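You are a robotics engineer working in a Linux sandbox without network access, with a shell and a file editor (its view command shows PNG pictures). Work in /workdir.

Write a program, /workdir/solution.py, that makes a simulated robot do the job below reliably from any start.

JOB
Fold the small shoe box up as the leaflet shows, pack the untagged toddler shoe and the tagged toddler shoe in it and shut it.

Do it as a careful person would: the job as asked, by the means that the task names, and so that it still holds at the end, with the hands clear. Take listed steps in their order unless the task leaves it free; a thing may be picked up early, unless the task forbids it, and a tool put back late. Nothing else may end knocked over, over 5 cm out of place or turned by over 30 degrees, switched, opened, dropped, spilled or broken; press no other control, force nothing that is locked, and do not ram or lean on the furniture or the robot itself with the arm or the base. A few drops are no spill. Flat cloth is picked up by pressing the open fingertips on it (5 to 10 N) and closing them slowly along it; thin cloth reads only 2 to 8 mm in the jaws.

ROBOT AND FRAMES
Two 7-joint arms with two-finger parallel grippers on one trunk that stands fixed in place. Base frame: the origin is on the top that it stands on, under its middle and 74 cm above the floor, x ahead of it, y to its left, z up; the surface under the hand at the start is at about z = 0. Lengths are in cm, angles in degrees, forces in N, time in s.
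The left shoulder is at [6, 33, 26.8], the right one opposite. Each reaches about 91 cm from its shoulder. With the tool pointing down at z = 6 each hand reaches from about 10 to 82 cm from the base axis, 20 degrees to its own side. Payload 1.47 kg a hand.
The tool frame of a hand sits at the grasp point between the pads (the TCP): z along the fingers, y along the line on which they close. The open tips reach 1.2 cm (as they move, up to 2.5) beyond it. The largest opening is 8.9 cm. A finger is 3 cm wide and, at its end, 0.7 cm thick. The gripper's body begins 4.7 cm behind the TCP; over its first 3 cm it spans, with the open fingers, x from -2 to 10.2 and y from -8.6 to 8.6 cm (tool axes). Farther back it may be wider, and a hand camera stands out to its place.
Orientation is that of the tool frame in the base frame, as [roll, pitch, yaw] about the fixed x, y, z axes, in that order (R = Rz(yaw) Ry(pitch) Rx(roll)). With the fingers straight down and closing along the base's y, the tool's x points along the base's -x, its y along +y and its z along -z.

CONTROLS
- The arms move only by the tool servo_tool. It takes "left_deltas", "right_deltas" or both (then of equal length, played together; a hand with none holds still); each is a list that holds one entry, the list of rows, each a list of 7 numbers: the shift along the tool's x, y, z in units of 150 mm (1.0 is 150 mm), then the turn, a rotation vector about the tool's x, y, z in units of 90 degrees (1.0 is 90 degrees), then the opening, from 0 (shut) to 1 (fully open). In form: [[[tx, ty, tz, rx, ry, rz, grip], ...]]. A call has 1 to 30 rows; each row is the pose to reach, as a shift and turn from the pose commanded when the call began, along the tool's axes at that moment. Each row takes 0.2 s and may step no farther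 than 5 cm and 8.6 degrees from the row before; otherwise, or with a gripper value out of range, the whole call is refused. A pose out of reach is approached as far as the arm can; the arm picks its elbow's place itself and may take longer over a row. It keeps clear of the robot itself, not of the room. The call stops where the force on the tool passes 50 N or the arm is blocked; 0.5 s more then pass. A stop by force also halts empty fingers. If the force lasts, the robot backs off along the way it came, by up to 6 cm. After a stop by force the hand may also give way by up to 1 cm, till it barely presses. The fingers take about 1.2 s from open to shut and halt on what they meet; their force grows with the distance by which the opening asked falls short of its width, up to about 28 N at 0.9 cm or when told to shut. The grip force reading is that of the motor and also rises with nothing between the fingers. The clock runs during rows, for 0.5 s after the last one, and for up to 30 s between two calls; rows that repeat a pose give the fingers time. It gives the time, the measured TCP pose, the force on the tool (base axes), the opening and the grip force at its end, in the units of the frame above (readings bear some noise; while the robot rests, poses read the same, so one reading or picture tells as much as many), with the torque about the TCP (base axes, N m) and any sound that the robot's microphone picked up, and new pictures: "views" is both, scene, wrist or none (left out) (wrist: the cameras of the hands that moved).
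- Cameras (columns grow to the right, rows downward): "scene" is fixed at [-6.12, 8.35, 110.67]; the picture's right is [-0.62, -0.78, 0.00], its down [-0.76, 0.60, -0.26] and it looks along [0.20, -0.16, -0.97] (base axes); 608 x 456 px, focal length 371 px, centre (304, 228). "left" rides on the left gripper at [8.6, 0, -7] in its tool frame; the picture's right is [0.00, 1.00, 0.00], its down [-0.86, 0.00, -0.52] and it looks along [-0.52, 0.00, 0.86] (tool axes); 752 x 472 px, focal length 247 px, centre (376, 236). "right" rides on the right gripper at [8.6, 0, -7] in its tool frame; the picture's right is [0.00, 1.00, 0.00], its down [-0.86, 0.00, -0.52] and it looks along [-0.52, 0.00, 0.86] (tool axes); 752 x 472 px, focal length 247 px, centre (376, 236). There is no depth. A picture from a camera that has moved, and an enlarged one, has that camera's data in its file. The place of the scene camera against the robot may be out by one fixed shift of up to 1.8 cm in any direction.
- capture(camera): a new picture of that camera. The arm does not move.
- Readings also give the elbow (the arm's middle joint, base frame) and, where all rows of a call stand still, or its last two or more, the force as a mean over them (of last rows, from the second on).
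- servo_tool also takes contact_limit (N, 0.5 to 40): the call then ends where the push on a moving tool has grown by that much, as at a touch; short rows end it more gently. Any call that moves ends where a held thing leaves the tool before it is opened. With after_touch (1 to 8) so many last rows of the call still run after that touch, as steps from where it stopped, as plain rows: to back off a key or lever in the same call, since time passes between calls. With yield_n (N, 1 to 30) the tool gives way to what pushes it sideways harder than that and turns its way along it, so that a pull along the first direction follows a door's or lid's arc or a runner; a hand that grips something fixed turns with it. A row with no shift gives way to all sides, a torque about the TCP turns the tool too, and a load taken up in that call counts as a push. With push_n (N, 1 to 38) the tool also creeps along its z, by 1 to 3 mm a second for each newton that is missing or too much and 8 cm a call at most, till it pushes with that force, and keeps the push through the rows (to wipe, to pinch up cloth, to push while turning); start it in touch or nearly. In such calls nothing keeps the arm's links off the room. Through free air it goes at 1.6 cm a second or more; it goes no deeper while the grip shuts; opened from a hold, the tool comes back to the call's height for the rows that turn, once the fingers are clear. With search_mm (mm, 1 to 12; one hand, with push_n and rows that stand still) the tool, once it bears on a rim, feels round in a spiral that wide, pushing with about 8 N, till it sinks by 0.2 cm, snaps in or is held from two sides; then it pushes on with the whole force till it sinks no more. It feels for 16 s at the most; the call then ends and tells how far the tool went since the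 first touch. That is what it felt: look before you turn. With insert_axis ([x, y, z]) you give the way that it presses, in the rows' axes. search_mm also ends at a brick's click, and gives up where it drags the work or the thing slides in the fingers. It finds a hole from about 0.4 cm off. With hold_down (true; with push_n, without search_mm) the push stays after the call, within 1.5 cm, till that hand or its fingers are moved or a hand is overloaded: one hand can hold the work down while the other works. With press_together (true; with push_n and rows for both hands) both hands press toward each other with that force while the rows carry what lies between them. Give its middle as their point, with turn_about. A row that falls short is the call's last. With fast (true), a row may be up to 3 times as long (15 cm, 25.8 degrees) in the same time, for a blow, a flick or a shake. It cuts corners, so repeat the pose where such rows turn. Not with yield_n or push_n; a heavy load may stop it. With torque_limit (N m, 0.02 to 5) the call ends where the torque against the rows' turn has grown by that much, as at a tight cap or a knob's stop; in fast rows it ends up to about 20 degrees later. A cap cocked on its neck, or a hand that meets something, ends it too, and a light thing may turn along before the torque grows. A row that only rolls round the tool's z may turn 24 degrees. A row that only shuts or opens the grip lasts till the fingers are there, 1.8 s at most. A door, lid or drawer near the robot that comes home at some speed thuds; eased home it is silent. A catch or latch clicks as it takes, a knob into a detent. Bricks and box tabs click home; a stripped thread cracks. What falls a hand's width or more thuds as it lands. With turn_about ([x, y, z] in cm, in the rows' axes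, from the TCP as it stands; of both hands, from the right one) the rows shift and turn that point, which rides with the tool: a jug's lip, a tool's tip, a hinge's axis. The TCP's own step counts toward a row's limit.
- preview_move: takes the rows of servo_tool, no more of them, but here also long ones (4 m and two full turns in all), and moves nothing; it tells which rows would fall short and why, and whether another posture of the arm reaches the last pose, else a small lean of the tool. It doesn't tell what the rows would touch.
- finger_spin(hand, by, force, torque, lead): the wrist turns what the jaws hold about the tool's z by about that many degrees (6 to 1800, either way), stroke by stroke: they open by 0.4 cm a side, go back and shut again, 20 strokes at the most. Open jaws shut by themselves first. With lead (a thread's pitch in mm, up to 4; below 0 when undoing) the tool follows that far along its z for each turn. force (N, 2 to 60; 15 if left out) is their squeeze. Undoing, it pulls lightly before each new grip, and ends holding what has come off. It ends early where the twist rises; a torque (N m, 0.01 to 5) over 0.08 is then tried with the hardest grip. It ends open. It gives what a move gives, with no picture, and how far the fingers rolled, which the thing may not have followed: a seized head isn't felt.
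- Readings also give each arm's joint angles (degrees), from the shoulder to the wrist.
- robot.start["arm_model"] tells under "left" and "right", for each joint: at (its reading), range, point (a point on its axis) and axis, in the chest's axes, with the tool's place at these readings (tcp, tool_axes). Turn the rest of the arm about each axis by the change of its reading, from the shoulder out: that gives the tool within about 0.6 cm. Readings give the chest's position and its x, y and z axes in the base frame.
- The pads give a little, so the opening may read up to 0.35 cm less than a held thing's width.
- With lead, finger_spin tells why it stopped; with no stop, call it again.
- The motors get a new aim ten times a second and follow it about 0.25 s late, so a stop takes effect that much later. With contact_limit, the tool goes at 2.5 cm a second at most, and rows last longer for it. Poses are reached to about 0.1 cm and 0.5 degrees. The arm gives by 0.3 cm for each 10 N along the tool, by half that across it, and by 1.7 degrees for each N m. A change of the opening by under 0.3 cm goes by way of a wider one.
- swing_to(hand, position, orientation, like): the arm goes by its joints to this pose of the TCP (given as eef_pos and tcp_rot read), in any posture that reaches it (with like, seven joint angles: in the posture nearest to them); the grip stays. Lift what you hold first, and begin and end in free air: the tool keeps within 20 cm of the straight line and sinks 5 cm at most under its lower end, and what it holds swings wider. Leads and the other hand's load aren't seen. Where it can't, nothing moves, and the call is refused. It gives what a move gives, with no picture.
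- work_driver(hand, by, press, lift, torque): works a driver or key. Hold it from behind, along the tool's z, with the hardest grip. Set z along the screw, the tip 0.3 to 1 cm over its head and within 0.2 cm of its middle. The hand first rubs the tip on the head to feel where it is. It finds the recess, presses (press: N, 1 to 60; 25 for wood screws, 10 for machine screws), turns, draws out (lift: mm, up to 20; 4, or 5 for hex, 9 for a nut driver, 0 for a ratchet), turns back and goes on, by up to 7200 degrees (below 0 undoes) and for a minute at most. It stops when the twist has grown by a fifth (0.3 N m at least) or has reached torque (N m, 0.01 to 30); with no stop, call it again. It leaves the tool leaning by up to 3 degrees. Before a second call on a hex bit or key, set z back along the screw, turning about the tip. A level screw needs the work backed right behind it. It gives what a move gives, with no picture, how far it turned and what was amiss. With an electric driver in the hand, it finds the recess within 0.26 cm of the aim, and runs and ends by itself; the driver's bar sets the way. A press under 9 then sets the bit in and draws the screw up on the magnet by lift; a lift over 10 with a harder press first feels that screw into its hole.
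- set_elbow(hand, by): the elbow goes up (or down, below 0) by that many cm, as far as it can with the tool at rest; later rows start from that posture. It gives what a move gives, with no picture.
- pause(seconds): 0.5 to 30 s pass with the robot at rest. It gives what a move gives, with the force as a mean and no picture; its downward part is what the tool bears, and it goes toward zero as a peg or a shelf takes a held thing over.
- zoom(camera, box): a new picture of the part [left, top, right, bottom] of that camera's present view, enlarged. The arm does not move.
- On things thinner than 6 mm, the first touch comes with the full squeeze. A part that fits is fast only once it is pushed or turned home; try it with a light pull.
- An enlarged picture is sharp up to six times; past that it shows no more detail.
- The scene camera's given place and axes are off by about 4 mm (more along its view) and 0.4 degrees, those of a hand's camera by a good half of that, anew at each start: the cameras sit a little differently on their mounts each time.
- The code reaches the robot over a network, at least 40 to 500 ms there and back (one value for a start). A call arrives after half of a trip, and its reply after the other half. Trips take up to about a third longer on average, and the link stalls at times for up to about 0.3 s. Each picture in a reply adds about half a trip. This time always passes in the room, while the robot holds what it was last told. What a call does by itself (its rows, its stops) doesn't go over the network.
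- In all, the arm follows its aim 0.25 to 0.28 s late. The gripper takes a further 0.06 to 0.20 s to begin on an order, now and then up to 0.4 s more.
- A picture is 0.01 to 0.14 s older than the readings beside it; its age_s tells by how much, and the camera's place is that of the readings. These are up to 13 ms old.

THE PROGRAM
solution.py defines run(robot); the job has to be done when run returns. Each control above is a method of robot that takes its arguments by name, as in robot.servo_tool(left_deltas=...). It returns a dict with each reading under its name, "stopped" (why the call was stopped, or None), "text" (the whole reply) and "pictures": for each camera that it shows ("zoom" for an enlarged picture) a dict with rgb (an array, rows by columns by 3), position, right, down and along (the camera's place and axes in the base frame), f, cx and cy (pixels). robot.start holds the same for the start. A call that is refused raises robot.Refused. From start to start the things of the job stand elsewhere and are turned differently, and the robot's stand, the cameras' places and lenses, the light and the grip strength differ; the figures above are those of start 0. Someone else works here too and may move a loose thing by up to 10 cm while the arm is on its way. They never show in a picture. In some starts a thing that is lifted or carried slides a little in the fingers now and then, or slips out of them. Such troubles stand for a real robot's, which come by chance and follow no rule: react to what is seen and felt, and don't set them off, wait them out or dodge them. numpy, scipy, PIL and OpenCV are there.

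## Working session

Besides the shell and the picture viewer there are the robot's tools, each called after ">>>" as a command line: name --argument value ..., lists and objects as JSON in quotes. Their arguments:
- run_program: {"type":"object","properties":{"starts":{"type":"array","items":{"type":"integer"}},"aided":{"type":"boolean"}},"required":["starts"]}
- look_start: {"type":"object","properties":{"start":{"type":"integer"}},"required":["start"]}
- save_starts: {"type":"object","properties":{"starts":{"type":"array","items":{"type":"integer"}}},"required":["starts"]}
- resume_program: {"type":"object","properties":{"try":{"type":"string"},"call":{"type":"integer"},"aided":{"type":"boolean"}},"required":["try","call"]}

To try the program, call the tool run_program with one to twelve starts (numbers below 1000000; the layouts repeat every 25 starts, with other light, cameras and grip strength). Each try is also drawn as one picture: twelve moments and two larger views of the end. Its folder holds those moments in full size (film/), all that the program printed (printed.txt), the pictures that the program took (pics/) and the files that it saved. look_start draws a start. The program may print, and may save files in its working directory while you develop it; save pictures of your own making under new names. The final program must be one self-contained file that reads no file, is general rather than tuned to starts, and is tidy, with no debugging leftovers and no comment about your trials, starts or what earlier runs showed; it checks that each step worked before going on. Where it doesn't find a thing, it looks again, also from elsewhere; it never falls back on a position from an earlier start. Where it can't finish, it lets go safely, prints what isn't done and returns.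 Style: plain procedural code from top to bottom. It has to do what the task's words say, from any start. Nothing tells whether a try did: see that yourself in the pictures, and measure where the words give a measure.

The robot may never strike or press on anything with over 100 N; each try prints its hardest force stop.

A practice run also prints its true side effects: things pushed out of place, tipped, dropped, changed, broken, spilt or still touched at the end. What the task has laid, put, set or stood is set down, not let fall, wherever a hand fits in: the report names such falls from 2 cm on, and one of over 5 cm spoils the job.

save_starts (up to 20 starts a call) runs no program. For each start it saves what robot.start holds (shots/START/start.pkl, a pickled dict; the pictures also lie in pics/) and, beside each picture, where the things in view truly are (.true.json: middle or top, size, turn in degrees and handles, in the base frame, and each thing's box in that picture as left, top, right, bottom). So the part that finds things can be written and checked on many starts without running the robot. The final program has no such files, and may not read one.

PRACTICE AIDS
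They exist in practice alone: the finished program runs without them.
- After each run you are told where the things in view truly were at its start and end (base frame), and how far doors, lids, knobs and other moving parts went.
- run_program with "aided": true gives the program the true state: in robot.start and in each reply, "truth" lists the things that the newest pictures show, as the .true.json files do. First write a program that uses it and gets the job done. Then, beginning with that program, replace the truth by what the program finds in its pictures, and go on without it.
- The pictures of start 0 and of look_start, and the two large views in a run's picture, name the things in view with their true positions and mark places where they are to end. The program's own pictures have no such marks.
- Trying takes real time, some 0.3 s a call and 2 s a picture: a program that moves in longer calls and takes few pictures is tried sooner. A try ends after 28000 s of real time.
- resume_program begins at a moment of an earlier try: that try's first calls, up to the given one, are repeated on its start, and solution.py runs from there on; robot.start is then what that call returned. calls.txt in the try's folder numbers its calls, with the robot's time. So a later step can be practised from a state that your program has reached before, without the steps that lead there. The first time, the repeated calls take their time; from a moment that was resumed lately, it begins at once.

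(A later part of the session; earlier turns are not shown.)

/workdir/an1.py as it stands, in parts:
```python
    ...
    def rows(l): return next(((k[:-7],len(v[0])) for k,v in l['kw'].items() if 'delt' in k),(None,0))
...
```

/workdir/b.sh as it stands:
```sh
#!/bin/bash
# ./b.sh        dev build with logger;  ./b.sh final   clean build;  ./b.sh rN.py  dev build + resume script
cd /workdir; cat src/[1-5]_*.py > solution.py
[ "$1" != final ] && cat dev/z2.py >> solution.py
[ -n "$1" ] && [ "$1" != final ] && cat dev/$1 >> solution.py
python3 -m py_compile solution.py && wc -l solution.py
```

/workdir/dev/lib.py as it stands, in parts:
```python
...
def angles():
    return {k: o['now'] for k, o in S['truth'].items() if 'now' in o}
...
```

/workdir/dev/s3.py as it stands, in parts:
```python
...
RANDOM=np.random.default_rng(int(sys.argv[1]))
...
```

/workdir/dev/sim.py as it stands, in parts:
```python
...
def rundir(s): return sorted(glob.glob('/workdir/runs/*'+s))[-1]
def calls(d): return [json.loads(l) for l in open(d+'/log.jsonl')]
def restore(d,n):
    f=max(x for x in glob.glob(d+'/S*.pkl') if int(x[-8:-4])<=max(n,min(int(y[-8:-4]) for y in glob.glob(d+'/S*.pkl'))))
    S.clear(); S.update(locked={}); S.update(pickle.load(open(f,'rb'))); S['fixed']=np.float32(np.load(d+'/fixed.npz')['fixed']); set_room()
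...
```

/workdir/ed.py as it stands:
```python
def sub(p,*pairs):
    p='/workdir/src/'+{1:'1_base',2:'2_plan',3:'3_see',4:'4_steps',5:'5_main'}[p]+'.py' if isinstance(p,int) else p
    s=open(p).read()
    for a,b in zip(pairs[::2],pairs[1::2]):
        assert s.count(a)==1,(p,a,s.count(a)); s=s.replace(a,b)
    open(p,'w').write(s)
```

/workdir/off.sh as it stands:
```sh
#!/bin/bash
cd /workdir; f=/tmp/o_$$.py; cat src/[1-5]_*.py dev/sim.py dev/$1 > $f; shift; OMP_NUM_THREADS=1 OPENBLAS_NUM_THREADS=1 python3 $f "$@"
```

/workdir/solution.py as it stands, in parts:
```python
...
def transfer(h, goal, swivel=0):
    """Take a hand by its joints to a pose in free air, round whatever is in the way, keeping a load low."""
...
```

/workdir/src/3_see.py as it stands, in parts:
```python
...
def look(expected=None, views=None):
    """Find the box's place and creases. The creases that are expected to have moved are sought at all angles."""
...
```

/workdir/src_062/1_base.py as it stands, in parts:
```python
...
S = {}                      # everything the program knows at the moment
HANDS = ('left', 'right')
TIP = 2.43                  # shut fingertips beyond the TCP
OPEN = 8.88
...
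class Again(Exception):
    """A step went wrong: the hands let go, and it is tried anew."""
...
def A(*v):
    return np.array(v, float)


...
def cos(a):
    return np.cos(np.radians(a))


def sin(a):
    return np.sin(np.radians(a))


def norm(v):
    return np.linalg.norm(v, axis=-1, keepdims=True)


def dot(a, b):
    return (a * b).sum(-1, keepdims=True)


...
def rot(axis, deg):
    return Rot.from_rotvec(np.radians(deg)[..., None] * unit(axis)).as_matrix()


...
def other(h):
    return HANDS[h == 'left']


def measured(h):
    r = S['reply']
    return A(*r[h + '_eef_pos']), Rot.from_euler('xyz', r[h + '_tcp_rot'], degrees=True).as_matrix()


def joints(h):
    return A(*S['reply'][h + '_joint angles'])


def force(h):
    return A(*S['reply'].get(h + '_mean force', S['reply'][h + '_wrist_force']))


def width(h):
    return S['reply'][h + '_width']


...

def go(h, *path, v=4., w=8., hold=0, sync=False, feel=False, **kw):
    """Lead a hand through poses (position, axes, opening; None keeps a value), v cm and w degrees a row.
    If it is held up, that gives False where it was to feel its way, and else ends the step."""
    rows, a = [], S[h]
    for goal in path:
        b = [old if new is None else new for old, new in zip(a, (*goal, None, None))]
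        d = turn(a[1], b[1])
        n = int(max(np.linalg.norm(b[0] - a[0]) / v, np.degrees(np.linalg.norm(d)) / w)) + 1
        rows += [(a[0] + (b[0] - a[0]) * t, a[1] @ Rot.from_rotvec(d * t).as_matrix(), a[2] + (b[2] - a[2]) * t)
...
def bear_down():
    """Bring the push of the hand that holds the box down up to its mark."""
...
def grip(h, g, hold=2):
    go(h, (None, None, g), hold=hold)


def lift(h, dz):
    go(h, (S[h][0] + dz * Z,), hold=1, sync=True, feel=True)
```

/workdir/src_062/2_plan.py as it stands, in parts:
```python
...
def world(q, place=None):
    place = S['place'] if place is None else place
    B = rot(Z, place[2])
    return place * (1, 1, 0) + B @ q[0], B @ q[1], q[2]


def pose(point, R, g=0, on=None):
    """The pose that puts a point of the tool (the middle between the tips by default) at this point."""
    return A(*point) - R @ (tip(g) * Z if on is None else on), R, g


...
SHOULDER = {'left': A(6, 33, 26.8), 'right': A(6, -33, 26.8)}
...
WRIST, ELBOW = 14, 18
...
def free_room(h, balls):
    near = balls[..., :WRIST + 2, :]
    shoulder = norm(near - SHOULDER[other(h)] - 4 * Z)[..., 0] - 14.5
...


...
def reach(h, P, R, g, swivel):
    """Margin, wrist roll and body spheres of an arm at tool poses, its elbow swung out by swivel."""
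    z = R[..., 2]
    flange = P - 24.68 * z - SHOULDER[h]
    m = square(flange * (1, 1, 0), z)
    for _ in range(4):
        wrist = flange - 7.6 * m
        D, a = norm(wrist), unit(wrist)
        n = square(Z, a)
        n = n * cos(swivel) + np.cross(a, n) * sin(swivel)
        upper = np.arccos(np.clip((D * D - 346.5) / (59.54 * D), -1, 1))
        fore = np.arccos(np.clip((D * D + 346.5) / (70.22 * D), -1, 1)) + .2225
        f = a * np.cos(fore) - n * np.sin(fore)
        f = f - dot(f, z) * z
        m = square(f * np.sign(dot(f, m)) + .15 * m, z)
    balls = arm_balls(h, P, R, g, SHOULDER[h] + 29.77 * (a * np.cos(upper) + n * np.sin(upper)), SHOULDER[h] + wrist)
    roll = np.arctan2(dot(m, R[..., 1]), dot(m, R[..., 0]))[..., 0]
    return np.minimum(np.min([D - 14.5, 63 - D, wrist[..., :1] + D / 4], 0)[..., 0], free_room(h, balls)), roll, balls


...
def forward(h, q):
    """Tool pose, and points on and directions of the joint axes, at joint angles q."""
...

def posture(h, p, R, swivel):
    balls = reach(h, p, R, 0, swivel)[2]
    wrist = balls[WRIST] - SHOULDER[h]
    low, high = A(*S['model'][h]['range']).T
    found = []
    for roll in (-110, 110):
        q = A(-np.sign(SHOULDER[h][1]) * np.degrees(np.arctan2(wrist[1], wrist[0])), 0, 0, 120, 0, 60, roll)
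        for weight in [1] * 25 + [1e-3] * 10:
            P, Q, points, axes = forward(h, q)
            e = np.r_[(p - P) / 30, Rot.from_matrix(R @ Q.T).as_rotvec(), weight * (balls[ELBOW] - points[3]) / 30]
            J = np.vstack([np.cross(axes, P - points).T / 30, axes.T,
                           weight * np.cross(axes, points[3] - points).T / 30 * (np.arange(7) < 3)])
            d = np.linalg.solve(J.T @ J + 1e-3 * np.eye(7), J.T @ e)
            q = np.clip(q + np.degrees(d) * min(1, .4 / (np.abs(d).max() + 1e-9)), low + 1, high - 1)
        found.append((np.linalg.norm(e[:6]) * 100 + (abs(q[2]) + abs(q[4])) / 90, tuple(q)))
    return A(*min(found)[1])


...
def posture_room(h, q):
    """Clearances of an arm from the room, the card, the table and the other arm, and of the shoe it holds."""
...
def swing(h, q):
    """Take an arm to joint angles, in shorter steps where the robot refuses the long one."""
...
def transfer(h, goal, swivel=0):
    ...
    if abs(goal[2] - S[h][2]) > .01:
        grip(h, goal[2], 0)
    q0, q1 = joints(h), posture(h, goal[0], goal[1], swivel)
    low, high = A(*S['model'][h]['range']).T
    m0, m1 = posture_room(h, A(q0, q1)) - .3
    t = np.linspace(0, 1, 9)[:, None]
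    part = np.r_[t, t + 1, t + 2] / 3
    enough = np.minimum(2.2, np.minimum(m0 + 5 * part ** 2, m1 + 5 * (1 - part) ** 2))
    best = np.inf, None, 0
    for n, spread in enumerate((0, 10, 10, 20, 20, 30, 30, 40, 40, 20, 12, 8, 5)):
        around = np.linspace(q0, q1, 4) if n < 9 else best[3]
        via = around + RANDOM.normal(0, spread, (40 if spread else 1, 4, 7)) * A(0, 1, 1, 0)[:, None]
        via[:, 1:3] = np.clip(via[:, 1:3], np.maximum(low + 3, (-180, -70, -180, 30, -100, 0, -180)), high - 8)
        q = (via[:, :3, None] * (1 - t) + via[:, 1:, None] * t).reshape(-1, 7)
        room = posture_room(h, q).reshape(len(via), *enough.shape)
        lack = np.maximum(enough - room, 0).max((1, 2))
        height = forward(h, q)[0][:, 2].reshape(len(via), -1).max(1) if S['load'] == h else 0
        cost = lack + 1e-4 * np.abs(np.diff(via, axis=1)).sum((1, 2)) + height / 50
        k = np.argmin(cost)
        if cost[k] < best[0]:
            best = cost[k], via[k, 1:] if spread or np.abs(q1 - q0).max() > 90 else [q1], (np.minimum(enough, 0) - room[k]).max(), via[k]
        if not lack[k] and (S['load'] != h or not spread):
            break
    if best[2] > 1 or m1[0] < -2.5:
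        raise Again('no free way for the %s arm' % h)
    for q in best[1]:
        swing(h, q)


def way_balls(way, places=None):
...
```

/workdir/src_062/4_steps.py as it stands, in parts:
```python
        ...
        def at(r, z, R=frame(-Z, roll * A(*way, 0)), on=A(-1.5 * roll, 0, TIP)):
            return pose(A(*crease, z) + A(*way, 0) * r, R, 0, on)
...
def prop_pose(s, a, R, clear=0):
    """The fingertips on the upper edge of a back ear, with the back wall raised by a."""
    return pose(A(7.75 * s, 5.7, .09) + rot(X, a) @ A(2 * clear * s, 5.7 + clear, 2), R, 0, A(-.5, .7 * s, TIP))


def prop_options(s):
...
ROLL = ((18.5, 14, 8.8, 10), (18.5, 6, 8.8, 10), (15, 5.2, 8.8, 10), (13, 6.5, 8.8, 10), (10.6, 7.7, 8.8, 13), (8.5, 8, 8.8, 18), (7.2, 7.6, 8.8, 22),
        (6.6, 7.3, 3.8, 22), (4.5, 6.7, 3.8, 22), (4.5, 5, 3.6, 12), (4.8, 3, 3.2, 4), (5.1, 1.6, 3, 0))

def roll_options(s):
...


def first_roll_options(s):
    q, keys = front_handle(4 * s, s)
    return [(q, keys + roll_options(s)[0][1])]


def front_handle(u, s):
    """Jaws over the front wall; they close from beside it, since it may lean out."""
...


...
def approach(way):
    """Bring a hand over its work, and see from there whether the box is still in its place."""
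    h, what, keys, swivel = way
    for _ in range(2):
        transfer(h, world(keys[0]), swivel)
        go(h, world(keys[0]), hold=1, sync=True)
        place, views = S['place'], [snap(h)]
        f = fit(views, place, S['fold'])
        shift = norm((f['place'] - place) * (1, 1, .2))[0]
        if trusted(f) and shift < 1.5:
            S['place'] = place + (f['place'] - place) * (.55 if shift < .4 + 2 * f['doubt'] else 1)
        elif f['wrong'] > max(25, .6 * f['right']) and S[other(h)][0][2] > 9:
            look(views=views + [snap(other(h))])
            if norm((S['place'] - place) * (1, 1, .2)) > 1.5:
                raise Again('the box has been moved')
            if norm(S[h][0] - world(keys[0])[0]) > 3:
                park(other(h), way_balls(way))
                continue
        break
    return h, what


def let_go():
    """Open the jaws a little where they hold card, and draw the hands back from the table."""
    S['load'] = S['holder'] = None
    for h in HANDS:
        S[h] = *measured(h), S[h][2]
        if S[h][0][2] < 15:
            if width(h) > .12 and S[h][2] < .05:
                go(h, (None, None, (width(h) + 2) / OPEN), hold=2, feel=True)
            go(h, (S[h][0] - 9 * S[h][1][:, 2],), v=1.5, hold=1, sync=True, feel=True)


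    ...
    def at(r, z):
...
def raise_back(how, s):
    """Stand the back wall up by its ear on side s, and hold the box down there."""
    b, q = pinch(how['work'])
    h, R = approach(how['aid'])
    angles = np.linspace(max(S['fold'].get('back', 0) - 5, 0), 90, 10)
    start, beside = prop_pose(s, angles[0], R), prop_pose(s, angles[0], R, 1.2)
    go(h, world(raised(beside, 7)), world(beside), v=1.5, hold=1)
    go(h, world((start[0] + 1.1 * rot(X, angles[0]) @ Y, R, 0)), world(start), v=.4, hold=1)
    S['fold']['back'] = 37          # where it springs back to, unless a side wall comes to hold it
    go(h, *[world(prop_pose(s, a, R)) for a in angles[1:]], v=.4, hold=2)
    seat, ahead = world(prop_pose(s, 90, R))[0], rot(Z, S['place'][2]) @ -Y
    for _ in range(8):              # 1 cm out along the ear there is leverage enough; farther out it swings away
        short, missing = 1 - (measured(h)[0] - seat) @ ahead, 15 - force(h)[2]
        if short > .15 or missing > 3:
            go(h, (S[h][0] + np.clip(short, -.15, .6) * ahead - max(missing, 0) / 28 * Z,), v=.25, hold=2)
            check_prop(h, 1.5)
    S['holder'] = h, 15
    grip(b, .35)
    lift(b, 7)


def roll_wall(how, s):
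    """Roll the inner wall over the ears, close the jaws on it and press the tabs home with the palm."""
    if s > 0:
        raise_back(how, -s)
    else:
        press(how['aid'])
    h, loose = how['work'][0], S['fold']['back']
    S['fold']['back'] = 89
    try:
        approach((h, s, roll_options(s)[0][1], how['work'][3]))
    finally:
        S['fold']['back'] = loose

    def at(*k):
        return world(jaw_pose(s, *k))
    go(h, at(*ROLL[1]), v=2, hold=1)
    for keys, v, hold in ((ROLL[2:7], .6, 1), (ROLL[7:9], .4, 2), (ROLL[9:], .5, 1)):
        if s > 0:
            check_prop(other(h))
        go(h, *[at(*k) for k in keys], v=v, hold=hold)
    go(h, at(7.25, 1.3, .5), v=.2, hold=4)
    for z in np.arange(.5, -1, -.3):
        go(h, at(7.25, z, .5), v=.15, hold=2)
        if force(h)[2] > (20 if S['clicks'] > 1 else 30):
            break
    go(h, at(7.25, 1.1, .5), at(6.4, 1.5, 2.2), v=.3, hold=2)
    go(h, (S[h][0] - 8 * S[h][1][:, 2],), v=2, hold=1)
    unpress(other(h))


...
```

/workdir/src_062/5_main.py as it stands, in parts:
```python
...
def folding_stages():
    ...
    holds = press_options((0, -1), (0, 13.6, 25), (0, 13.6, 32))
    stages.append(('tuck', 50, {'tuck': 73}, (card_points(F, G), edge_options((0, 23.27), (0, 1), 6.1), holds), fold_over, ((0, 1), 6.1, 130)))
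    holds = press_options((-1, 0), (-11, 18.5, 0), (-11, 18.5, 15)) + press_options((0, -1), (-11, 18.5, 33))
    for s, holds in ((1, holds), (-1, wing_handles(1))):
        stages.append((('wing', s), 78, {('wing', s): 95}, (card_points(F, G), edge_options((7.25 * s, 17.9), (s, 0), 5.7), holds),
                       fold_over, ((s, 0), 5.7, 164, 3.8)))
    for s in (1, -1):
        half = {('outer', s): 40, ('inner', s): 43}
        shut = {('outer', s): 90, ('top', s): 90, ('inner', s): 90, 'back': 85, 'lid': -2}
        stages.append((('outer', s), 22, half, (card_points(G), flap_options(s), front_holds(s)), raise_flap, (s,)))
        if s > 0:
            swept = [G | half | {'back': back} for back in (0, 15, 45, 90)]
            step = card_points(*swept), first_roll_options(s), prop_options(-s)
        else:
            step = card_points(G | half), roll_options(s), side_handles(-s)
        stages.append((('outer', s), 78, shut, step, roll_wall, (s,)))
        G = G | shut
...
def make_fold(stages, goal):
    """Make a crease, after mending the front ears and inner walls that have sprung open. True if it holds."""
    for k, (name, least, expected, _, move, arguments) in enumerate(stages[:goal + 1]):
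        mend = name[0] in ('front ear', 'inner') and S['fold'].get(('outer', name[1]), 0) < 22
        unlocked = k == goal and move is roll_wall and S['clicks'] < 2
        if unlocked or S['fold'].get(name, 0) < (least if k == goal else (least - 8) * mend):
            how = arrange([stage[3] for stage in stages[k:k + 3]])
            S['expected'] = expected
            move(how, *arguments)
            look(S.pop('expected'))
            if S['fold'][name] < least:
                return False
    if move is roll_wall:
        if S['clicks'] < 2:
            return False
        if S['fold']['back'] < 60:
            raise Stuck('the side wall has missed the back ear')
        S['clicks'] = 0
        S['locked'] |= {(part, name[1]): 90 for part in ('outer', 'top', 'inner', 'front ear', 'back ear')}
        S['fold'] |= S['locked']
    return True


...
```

```bash
cd /workdir && python3 - <<'E'
from ed import sub
# --- go: optional no-resume
sub(1,"def go(h, *path, v=4., w=8., hold=0, sync=False, feel=False, **kw):","def go(h, *path, v=4., w=8., hold=0, sync=False, feel=False, resume=True, **kw):",
"""            rows = rows[max(int(re.search(r'row (\\d+)', why)[1]) - 2, 0):]
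            S[h] = *measured(h), rows[0][2]
            if S['holder'] and S['holder'][0] != h:         # any stop takes the other hand's push away
                bear_down()
            continue
""","""            rows = rows[max(int(re.search(r'row (\\d+)', why)[1]) - 2, 0):]
            S[h] = *measured(h), rows[0][2]
            if not resume:
                return False
            if S['holder'] and S['holder'][0] != h:         # any stop takes the other hand's push away
                bear_down()
            continue
""")
# --- planner: wrist singularity, arched transfers
sub(2,"""    return np.minimum(np.min([D - 14.5, 63 - D, wrist[..., :1] + D / 4], 0)[..., 0], free_room(h, balls)), roll, balls
""","""    bend = 11 * dot(f, m) - .4          # a straight wrist makes the whole arm swing round
    return np.minimum(np.min([D - 14.5, 63 - D, wrist[..., :1] + D / 4, bend], 0)[..., 0], free_room(h, balls)), roll, balls
""",
'''def posture(h, p, R, swivel):
    balls = reach(h, p, R, 0, swivel)[2]
    wrist = balls[WRIST] - SHOULDER[h]
    low, high = A(*S['model'][h]['range']).T
    found = []
    for roll in (-110, 110):
        q = A(-np.sign(SHOULDER[h][1]) * np.degrees(np.arctan2(wrist[1], wrist[0])), 0, 0, 120, 0, 60, roll)
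        for weight in [1] * 25 + [1e-3] * 10:
            P, Q, points, axes = forward(h, q)
            e = np.r_[(p - P) / 30, Rot.from_matrix(R @ Q.T).as_rotvec(), weight * (balls[ELBOW] - points[3]) / 30]
            J = np.vstack([np.cross(axes, P - points).T / 30, axes.T,
                           weight * np.cross(axes, points[3] - points).T / 30 * (np.arange(7) < 3)])
            d = np.linalg.solve(J.T @ J + 1e-3 * np.eye(7), J.T @ e)
            q = np.clip(q + np.degrees(d) * min(1, .4 / (np.abs(d).max() + 1e-9)), low + 1, high - 1)
        found.append((np.linalg.norm(e[:6]) * 100 + (abs(q[2]) + abs(q[4])) / 90, tuple(q)))
    return A(*min(found)[1])
''','''def solve(h, q, p, R, elbow, weights):
    """From joint angles q on, seek those of a tool pose, drawing the elbow to a place with these weights."""
    low, high = A(*S['model'][h]['range']).T
    for weight in weights:
        P, Q, points, axes = forward(h, q)
        e = np.r_[(p - P) / 30, Rot.from_matrix(R @ Q.T).as_rotvec(), weight * (elbow - points[3]) / 30]
        J = np.vstack([np.cross(axes, P - points).T / 30, axes.T,
                       weight * np.cross(axes, points[3] - points).T / 30 * (np.arange(7) < 3)])
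        d = np.linalg.solve(J.T @ J + 1e-3 * np.eye(7), J.T @ e)
        q = np.clip(q + np.degrees(d) * min(1, .4 / (np.abs(d).max() + 1e-9)), low + 1, high - 1)
    return q, np.linalg.norm(e[:6])


def posture(h, p, R, swivel):
    balls = reach(h, p, R, 0, swivel)[2]
    wrist = balls[WRIST] - SHOULDER[h]
    turned = -np.sign(SHOULDER[h][1]) * np.degrees(np.arctan2(wrist[1], wrist[0]))
    found = [solve(h, A(turned, 0, 0, 120, 0, 60, roll), p, R, balls[ELBOW], [1] * 25 + [1e-3] * 10) for roll in (-110, 110)]
    return min(found, key=lambda f: 100 * f[1] + (abs(f[0][2]) + abs(f[0][4])) / 90)[0]


def posture_above(h, q):
    """Joint angles near q that hold the tool higher, above the walls of the box."""
    p, R = forward(h, q)[:2]
    return solve(h, q, p + np.clip(26 - p[2], 0, 11) * Z, R, Z, [0] * 6)[0]
''',
'''    best = np.inf, None, 0
    for n, spread in enumerate((0, 10, 10, 20, 20, 30, 30, 40, 40, 20, 12, 8, 5)):
        around = np.linspace(q0, q1, 4) if n < 9 else best[3]
        via = around + RANDOM.normal(0, spread, (40 if spread else 1, 4, 7)) * A(0, 1, 1, 0)[:, None]
        via[:, 1:3] = np.clip(via[:, 1:3], np.maximum(low + 3, (-180, -70, -180, 30, -100, 0, -180)), high - 8)
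        q = (via[:, :3, None] * (1 - t) + via[:, 1:, None] * t).reshape(-1, 7)
        room = posture_room(h, q).reshape(len(via), *enough.shape)
        lack = np.maximum(enough - room, 0).max((1, 2))
        height = forward(h, q)[0][:, 2].reshape(len(via), -1).max(1) if S['load'] == h else 0
        cost = lack + 1e-4 * np.abs(np.diff(via, axis=1)).sum((1, 2)) + height / 50
        k = np.argmin(cost)
        if cost[k] < best[0]:
            best = cost[k], via[k, 1:] if spread or np.abs(q1 - q0).max() > 90 else [q1], (np.minimum(enough, 0) - room[k]).max(), via[k]
        if not lack[k] and (S['load'] != h or not spread):
            break
''','''    best, straight, arched = (np.inf,), np.linspace(q0, q1, 4), A(q0, posture_above(h, q0), posture_above(h, q1), q1)
    for n, spread in enumerate((0, 0, 10, 6, 20, 12, 30, 20, 40, 30, 20, 12, 8, 5, 3)):
        around = (straight, arched)[n % 2] if n < 10 else best[3]
        via = around + RANDOM.normal(0, spread, (40 if spread else 1, 4, 7)) * A(0, 1, 1, 0)[:, None]
        if n:
            via[:, 1:3] = np.clip(via[:, 1:3], np.maximum(low + 3, (-180, -52, -180, 30, -100, 0, -180)), high - 8)
        q = (via[:, :3, None] * (1 - t) + via[:, 1:, None] * t).reshape(-1, 7)
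        room = posture_room(h, q).reshape(len(via), *enough.shape)
        lack = np.maximum(enough - room, 0)
        height = forward(h, q)[0][:, 2].reshape(len(via), -1).max(1) if S['load'] == h else 0
        cost = lack.max((1, 2)) + lack.sum((1, 2)) / 12 + 1e-4 * np.abs(np.diff(via, axis=1)).sum((1, 2)) + height / 50
        k = np.argmin(cost)
        if cost[k] < best[0]:
            best = cost[k], via[k, 1:] if n or np.abs(q1 - q0).max() > 90 else [q1], (np.minimum(enough, 0) - room[k]).max(), via[k]
        if not lack[k].any() and (S['load'] != h or not n):
            break
''',
"""    for q in best[1]:
        swing(h, q)
""","""    for q in best[1]:
        if np.abs(q - joints(h)).max() > 1:
            swing(h, q)
""")
# --- steps
sub(4,"(4.5, 5, 3.6, 12), (4.8, 3, 3.2, 4),","(4.5, 5, 3.6, 14), (4.8, 3, 3.2, 9),",
'''def first_roll_options(s):
    q, keys = front_handle(4 * s, s)
    return [(q, keys + roll_options(s)[0][1])]
''','''def tuck_push(q, v):
    """The hand that held the front wall by the grip q, risen so that its body meets the tuck flap."""
    return q[0] + A(0, v + 5.7, 7.7), q[1], .35


def first_roll_options(s):
    q, keys = front_handle(4 * s, s)
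    return [(q, keys + [tuck_push(q, 4)] + roll_options(s)[0][1])]
''',
'''    """The fingertips on the upper edge of a back ear, with the back wall raised by a."""
    return pose(A(7.75 * s, 5.7, .09) + rot(X, a) @ A(2 * clear * s, 5.7 + clear, 2), R, 0, A(-.5, .7 * s, TIP))
''','''    """The fingertips on the upper edge of a back ear, with the back wall raised by a."""
    aside = 2 * clear + 2 * cos(max(S['fold'].get(('back ear', s), 0), 90))
    return pose(A(7.75 * s, 5.7, .09) + rot(X, a) @ A(aside * s, 5.7 + clear, 2), R, 0, A(-.4, .7 * s, TIP))
''',
"""        elif f['wrong'] > max(25, .6 * f['right']) and S[other(h)][0][2] > 9:
            look(""","""        elif f['wrong'] > max(25, .6 * f['right']):
            if S[other(h)][0][2] < 9:
                raise Again('the box is not as it should be')
            look(""",
"            if width(h) > .12 and S[h][2] < .05:\n","            if .12 < width(h) < 1.5 or width(h) > S[h][2] * OPEN + .3:\n",
'''    """Stand the back wall up by its ear on side s, and hold the box down there."""''','''    """Stand the back wall up by its ear on side s, hold the box down there and bend the lid back out of the way."""''',
"""        short, missing = 1 - (measured(h)[0] - seat) @ ahead, 15 - force(h)[2]
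""","""        short, missing = (angles[0] < 20) - (measured(h)[0] - seat) @ ahead, 15 - force(h)[2]
""",
"""    for _ in range(8):              # 1 cm out along the ear there is leverage enough; farther out it swings away
""","""    for _ in range(8):              # a crease that is bent for the first time needs 1 cm more to come upright
""",
"""    grip(b, .35)
    lift(b, 7)


def roll_wall""","""    grip(b, .35)
    go(b, world(tuck_push(q, -5.7)), v=2.5)
    go(b, world(tuck_push(q, 4)), v=1, hold=5)
    go(b, world(tuck_push(q, -6)), v=2, hold=1, sync=True)
    S['fold']['lid'] = -12


def roll_wall""",
"""    for z in np.arange(.5, -1, -.3):
        go(h, at(7.25, z, .5), v=.15, hold=2)
        if force(h)[2] > (20 if S['clicks'] > 1 else 30):
            break
    go(h, at(7.25, 1.1, .5), at(6.4, 1.5, 2.2), v=.3, hold=2)
""","""    jammed = force(h)[2] > 12 or width(h) > 1.5
    for z in np.arange(.5, -1, -.3):
        if jammed or S['clicks'] > 1 or force(h)[2] > 30:
            break
        if not go(h, at(7.25, z, .5), v=.15, hold=2, resume=False) and S['clicks'] < 2:
            bear_down()
    S['holder'], gap = None, width(h) + 1.6
    go(h, at(7.25, 1.1, .5), at(7.5 - gap / 2, 1.5, gap), v=.3, hold=2)
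""")
sub(5,"'back': 85, 'lid': -2}","'back': 88, 'lid': -12}",
'''after mending the front ears and inner walls that have sprung open.''','''after mending those that have sprung open or been pressed flat.''',
"name[0] in ('front ear', 'inner') and","name[0] in ('front ear', 'inner', 'outer') and")
E
cat dev/s3.py; cat > dev/s17.py <<'E'
d=rundir('062_start60'); L=calls(d); restore(d,500); out=[]
for l in L[20::12]:
    if 'left_eef_pos' in l['r']:
        S['reply']=l['r']
        for h in HANDS:
            P,R=measured(h); z=R[:,2]; q=joints(h)
            if q[5]<30: 
                ms=[(norm(reach(h,P,R,0,sw)[2][ELBOW]-A(*l['r'][h+'_elbow']))[0],sw) for sw in range(-60,61,5)]; sw=min(ms)[1]
                out.append((q[5],sw,reach(h,P,R,0,sw)[0],11*sin(q[5])-.4))
print(A(*out))
E
./off.sh s17.py
```

```text
def aside(shoe):
    for _ in range(4):
        set_room(shoe); r=better_spot(shoe); set_room()
        if not r: return
        print(' {%s %d,%d>%d,%d L%d}'%(r[1][0][0],*shoe['place'][:2].round(),*r[0][:2].round(),np.degrees(np.arccos(-r[1][1][1][2,2]))),end=''); shoe['place']=r[0]; set_room()
def drag(way,end):
    path=legs(S['place'],end[None])[0]; S['place']=end+RANDOM.normal(0,(.2,.2,.3)) if way[2][0][2] else path[0]+(path[-1]-path[0])*.7; print('.',end='',flush=True); S['drags']=S.get('drags',0)+1
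def dry(steps,name):
    try: arrange(steps)
    except Again: pass
    m=judge(steps[0],S['place'][None])[0][0]
    print(' %s'%name+(':%.1f@%d,%d,%d'%(m,*S['place']) if m<.3 else ''),end='',flush=True)
    if m<-1.5: raise Stuck
RANDOM=np.random.default_rng(int(sys.argv[1]))
for n in map(int,sys.argv[2:]):
  with suppress(Stuck):
    layout(n); st=folding_stages(); t=time.time(); S['centre']=work_centre(st[1][3]); print('L',n,end='')
    for shoe in S['shoes']: aside(shoe)
    for k,s in enumerate(st):
        dry([x[3] for x in st[k:k+3]],nm(s[0])); S['fold'].update(s[2])
    for k,shoe in enumerate(S['shoes']):
        aside(shoe)
        dry([packing_step(shoe,not k),*[packing_step(s,False) for s in S['shoes'][k+1:]],closing_step()],'pack'); shoe['lane']=3-5*k; set_room()
    dry([closing_step()],'shut')
  print(' | drags',S.get('drags'),'%.0fs'%(time.time()-t))
import resource; print('maxrss MB',resource.getrusage(resource.RUSAGE_SELF).ru_maxrss//1024)
[[ 26.6   0.    4.5   4.5]
 [ 11.5   0.    1.9   1.8]
 [ 25.9   0.    4.4   4.4]
 [ 24.7   0.    4.2   4.2]
 [  1.2   0.   -0.2  -0.2]
 [  6.3   0.    0.8   0.8]
 [ 26.6  30.    4.3   4.5]
 [ 20.5   0.    3.4   3.5]
 [ 28.5  35.    4.8   4.8]
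 [ 17.5   0.   -6.5   2.9]
 [ 19.6   0.   -7.    3.3]
 [ 21.    0.    3.5   3.5]
 [ 23.3  30.    4.1   4. ]
 [ 23.2  30.    4.1   3.9]
 [ 10.7  30.   -6.1   1.6]
 [-33.2 -15.   -7.4  -6.4]
 [  6.3   0.    0.9   0.8]
 [  2.1   0.    0.    0. ]
 [ 24.3   0.    2.1   4.1]
 [  1.3   0.   -0.1  -0.2]
 [  6.3   0.    0.8   0.8]
 [ 26.2   0.    4.5   4.5]
 [ 26.9   0.    4.5   4.6]
 [ 20.1  20.    2.6   3.4]
 [ 17.2  10.    4.3   2.9]
 [-16.3   5.    0.2  -3.5]
 [ -3.1  10.   -4.1  -1. ]]
```

```bash
cd /workdir && ls shots | tr '\n' ' ' && (./off.sh s3.py 1 5 0 10 > /tmp/d1.txt 2>&1 & ./off.sh s3.py 1 3 6 1 > /tmp/d2.txt 2>&1; wait); cat /tmp/d1.txt /tmp/d2.txt | cut -c1-420
```

```text
0 1 10 11 12 2 3 4 5 6 7 8 9 L 5 {l 16,46>22,65 L45}... front. fe+ fe-. be+ be- i-. i+. tuck.. w+... w-. o+...... o+. o-. o- pack pack. shut | drags 22 80s
L 0 {l 8,19>28,38 L45} {r 21,-38>26,-47 L35}.. front fe+. fe- be+ be- i- i+. tuck w+ w- o+. o+ o-. o- pack pack. shut | drags 7 86s
L 10 {l 35,31>38,51 L0} {r 19,-31>26,-25 L25}. front. fe+ fe- be+. be- i- i+. tuck w+ w-. o+ o+ o-. o- pack pack. shut | drags 7 76s
maxrss MB 240
L 3 {l 29,31>30,61 L0}.. front. fe+ fe- be+. be- i-. i+. tuck w+..... w-.. o+.... o+. o-. o- pack. pack shut | drags 20 74s
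L 6 {l 10,53>14,66 L23} {r 16,-16>17,-10 L33}... front fe+. fe- be+. be- i-. i+. tuck w+.. w-. o+. o+. o-. o-. pack pack shut | drags 14 69s
L 1 {l 25,33>38,50 L25} {r 25,-43>25,-46 L18} front. fe+ fe-. be+ be- i-. i+ tuck. w+ w-. o+ o+ o-. o- pack pack. shut | drags 7 46s
maxrss MB 219
```

```bash
cd /workdir && cat > dev/s18.py <<'E'
d=rundir(sys.argv[1]); L=calls(d)
def grip(*a): pass
for n in map(int,sys.argv[2:]):
    restore(d,n)
    prev=[l for l in L if l['n']<n and 'left_eef_pos' in l['r']][-1]; h=L[n-1]['kw']['hand']; m=n
    while L[m]['name']=='swing_to' and L[m]['kw']['hand']==h: m+=1
    S['reply']=L[m-1]['r']; goal=(*measured(h),width(h)/OPEN); S['reply']=dict(prev['r'])
    for k in HANDS: S[k]=*measured(k),width(k)/OPEN
    B=rot(Z,S['place'][2])
    def swing(h,q):
        qs=np.linspace(joints(h),q,7); P,R=forward(h,q)[:2]
        print('  ',q.round(),(P+2.4*R[:,2]-S['place']*(1,1,0))@B,posture_room(h,qs).min(0)); S['reply'][h+'_joint angles']=q
    t=time.time(); print(n,m); transfer(h,goal); print('%.1fs'%(time.time()-t))
E
./off.sh s18.py 062_start60 521 525 551 673; ./b.sh; tail -3 solution.py | cut -c1-100
```

```text
521 523
   [ -38.   31.  110.  132.  -42.   61. -146.] [ 7.6 -4.8 16.7] [13.3 -0.2 10.7  6.1  5.7]
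   [ 47. -22.   7. 118.  -2.  93.  -2.] [19.9  0.1 31.8] [10.9  0.9  8.9  5.1  5.2]
   [ 50. -26.   0. 116.  -0.  89.   0.] [17.9  1.6 35.7] [14.3 18.  30.1 12.  18.4]
0.4s
525 527
   [-38. -37.  47. 144.  25.  77. 137.] [-13.2  -7.2  16.7] [ 9.2  1.7 15.1 13.5  7. ]
   [ 33. -30.   0. 156.   3.  72. -84.] [ -5.2 -14.4  12.7] [ 6.6  2.3 10.4 11.8  8.8]
   [ 35. -26.  -0. 164.   0.  42. -79.] [-4.1 -7.3  8.1] [ 5.5  0.8  7.2 11.8  4.9]
0.3s
551 552
   [ -1. -29.  -0. 165.  40.  28. 130.] [-21.2  -1.5  12.7] [ 4.4  4.6 10.7 15.8  8.4]
0.0s
673 675
   [  61.  -14.   13.  115.  -12.   42. -124.] [ -4.5 -13.6  40.5] [4.7 1.7 9.9 3.  7.3]
   [ 51. -18.   6. 122.   5.  52. -61.] [ 2.  -2.2 33.9] [ 5.2 14.8 31.7  3.  16.8]
   [ 50. -26.   0. 117.  -0.  89.  -0.] [17.9  1.6 35.6] [13.  14.8 31.7  9.  16.8]
0.2s
1769 solution.py
    except Exception:
        print(traceback.format_exc()[-700:])
    log('END'); print('calls', D['n'], 'pics', D['pics'], 'drags', D['drags'], 'cpu %.0f' % time.pro
```

```bash
cd /workdir && ls && cp -r src src_063 && wc -l solution.py src/*.py
```

```text
__pycache__
an1.py
an2.py
an3.py
an4.py
an5.py
an6.py
an7.py
an8.py
an9.py
b.sh
dev
ed.py
last.sh
lb.py
lg.py
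lt.py
m.png
mont.py
mv.py
off.sh
ortho0.png
pic.py
pics
runs
sh.sh
shots
solution.py
src
src_062
start0
  1769 solution.py
   172 src/1_base.py
   347 src/2_plan.py
   346 src/3_see.py
   398 src/4_steps.py
   425 src/5_main.py
  3457 total
```

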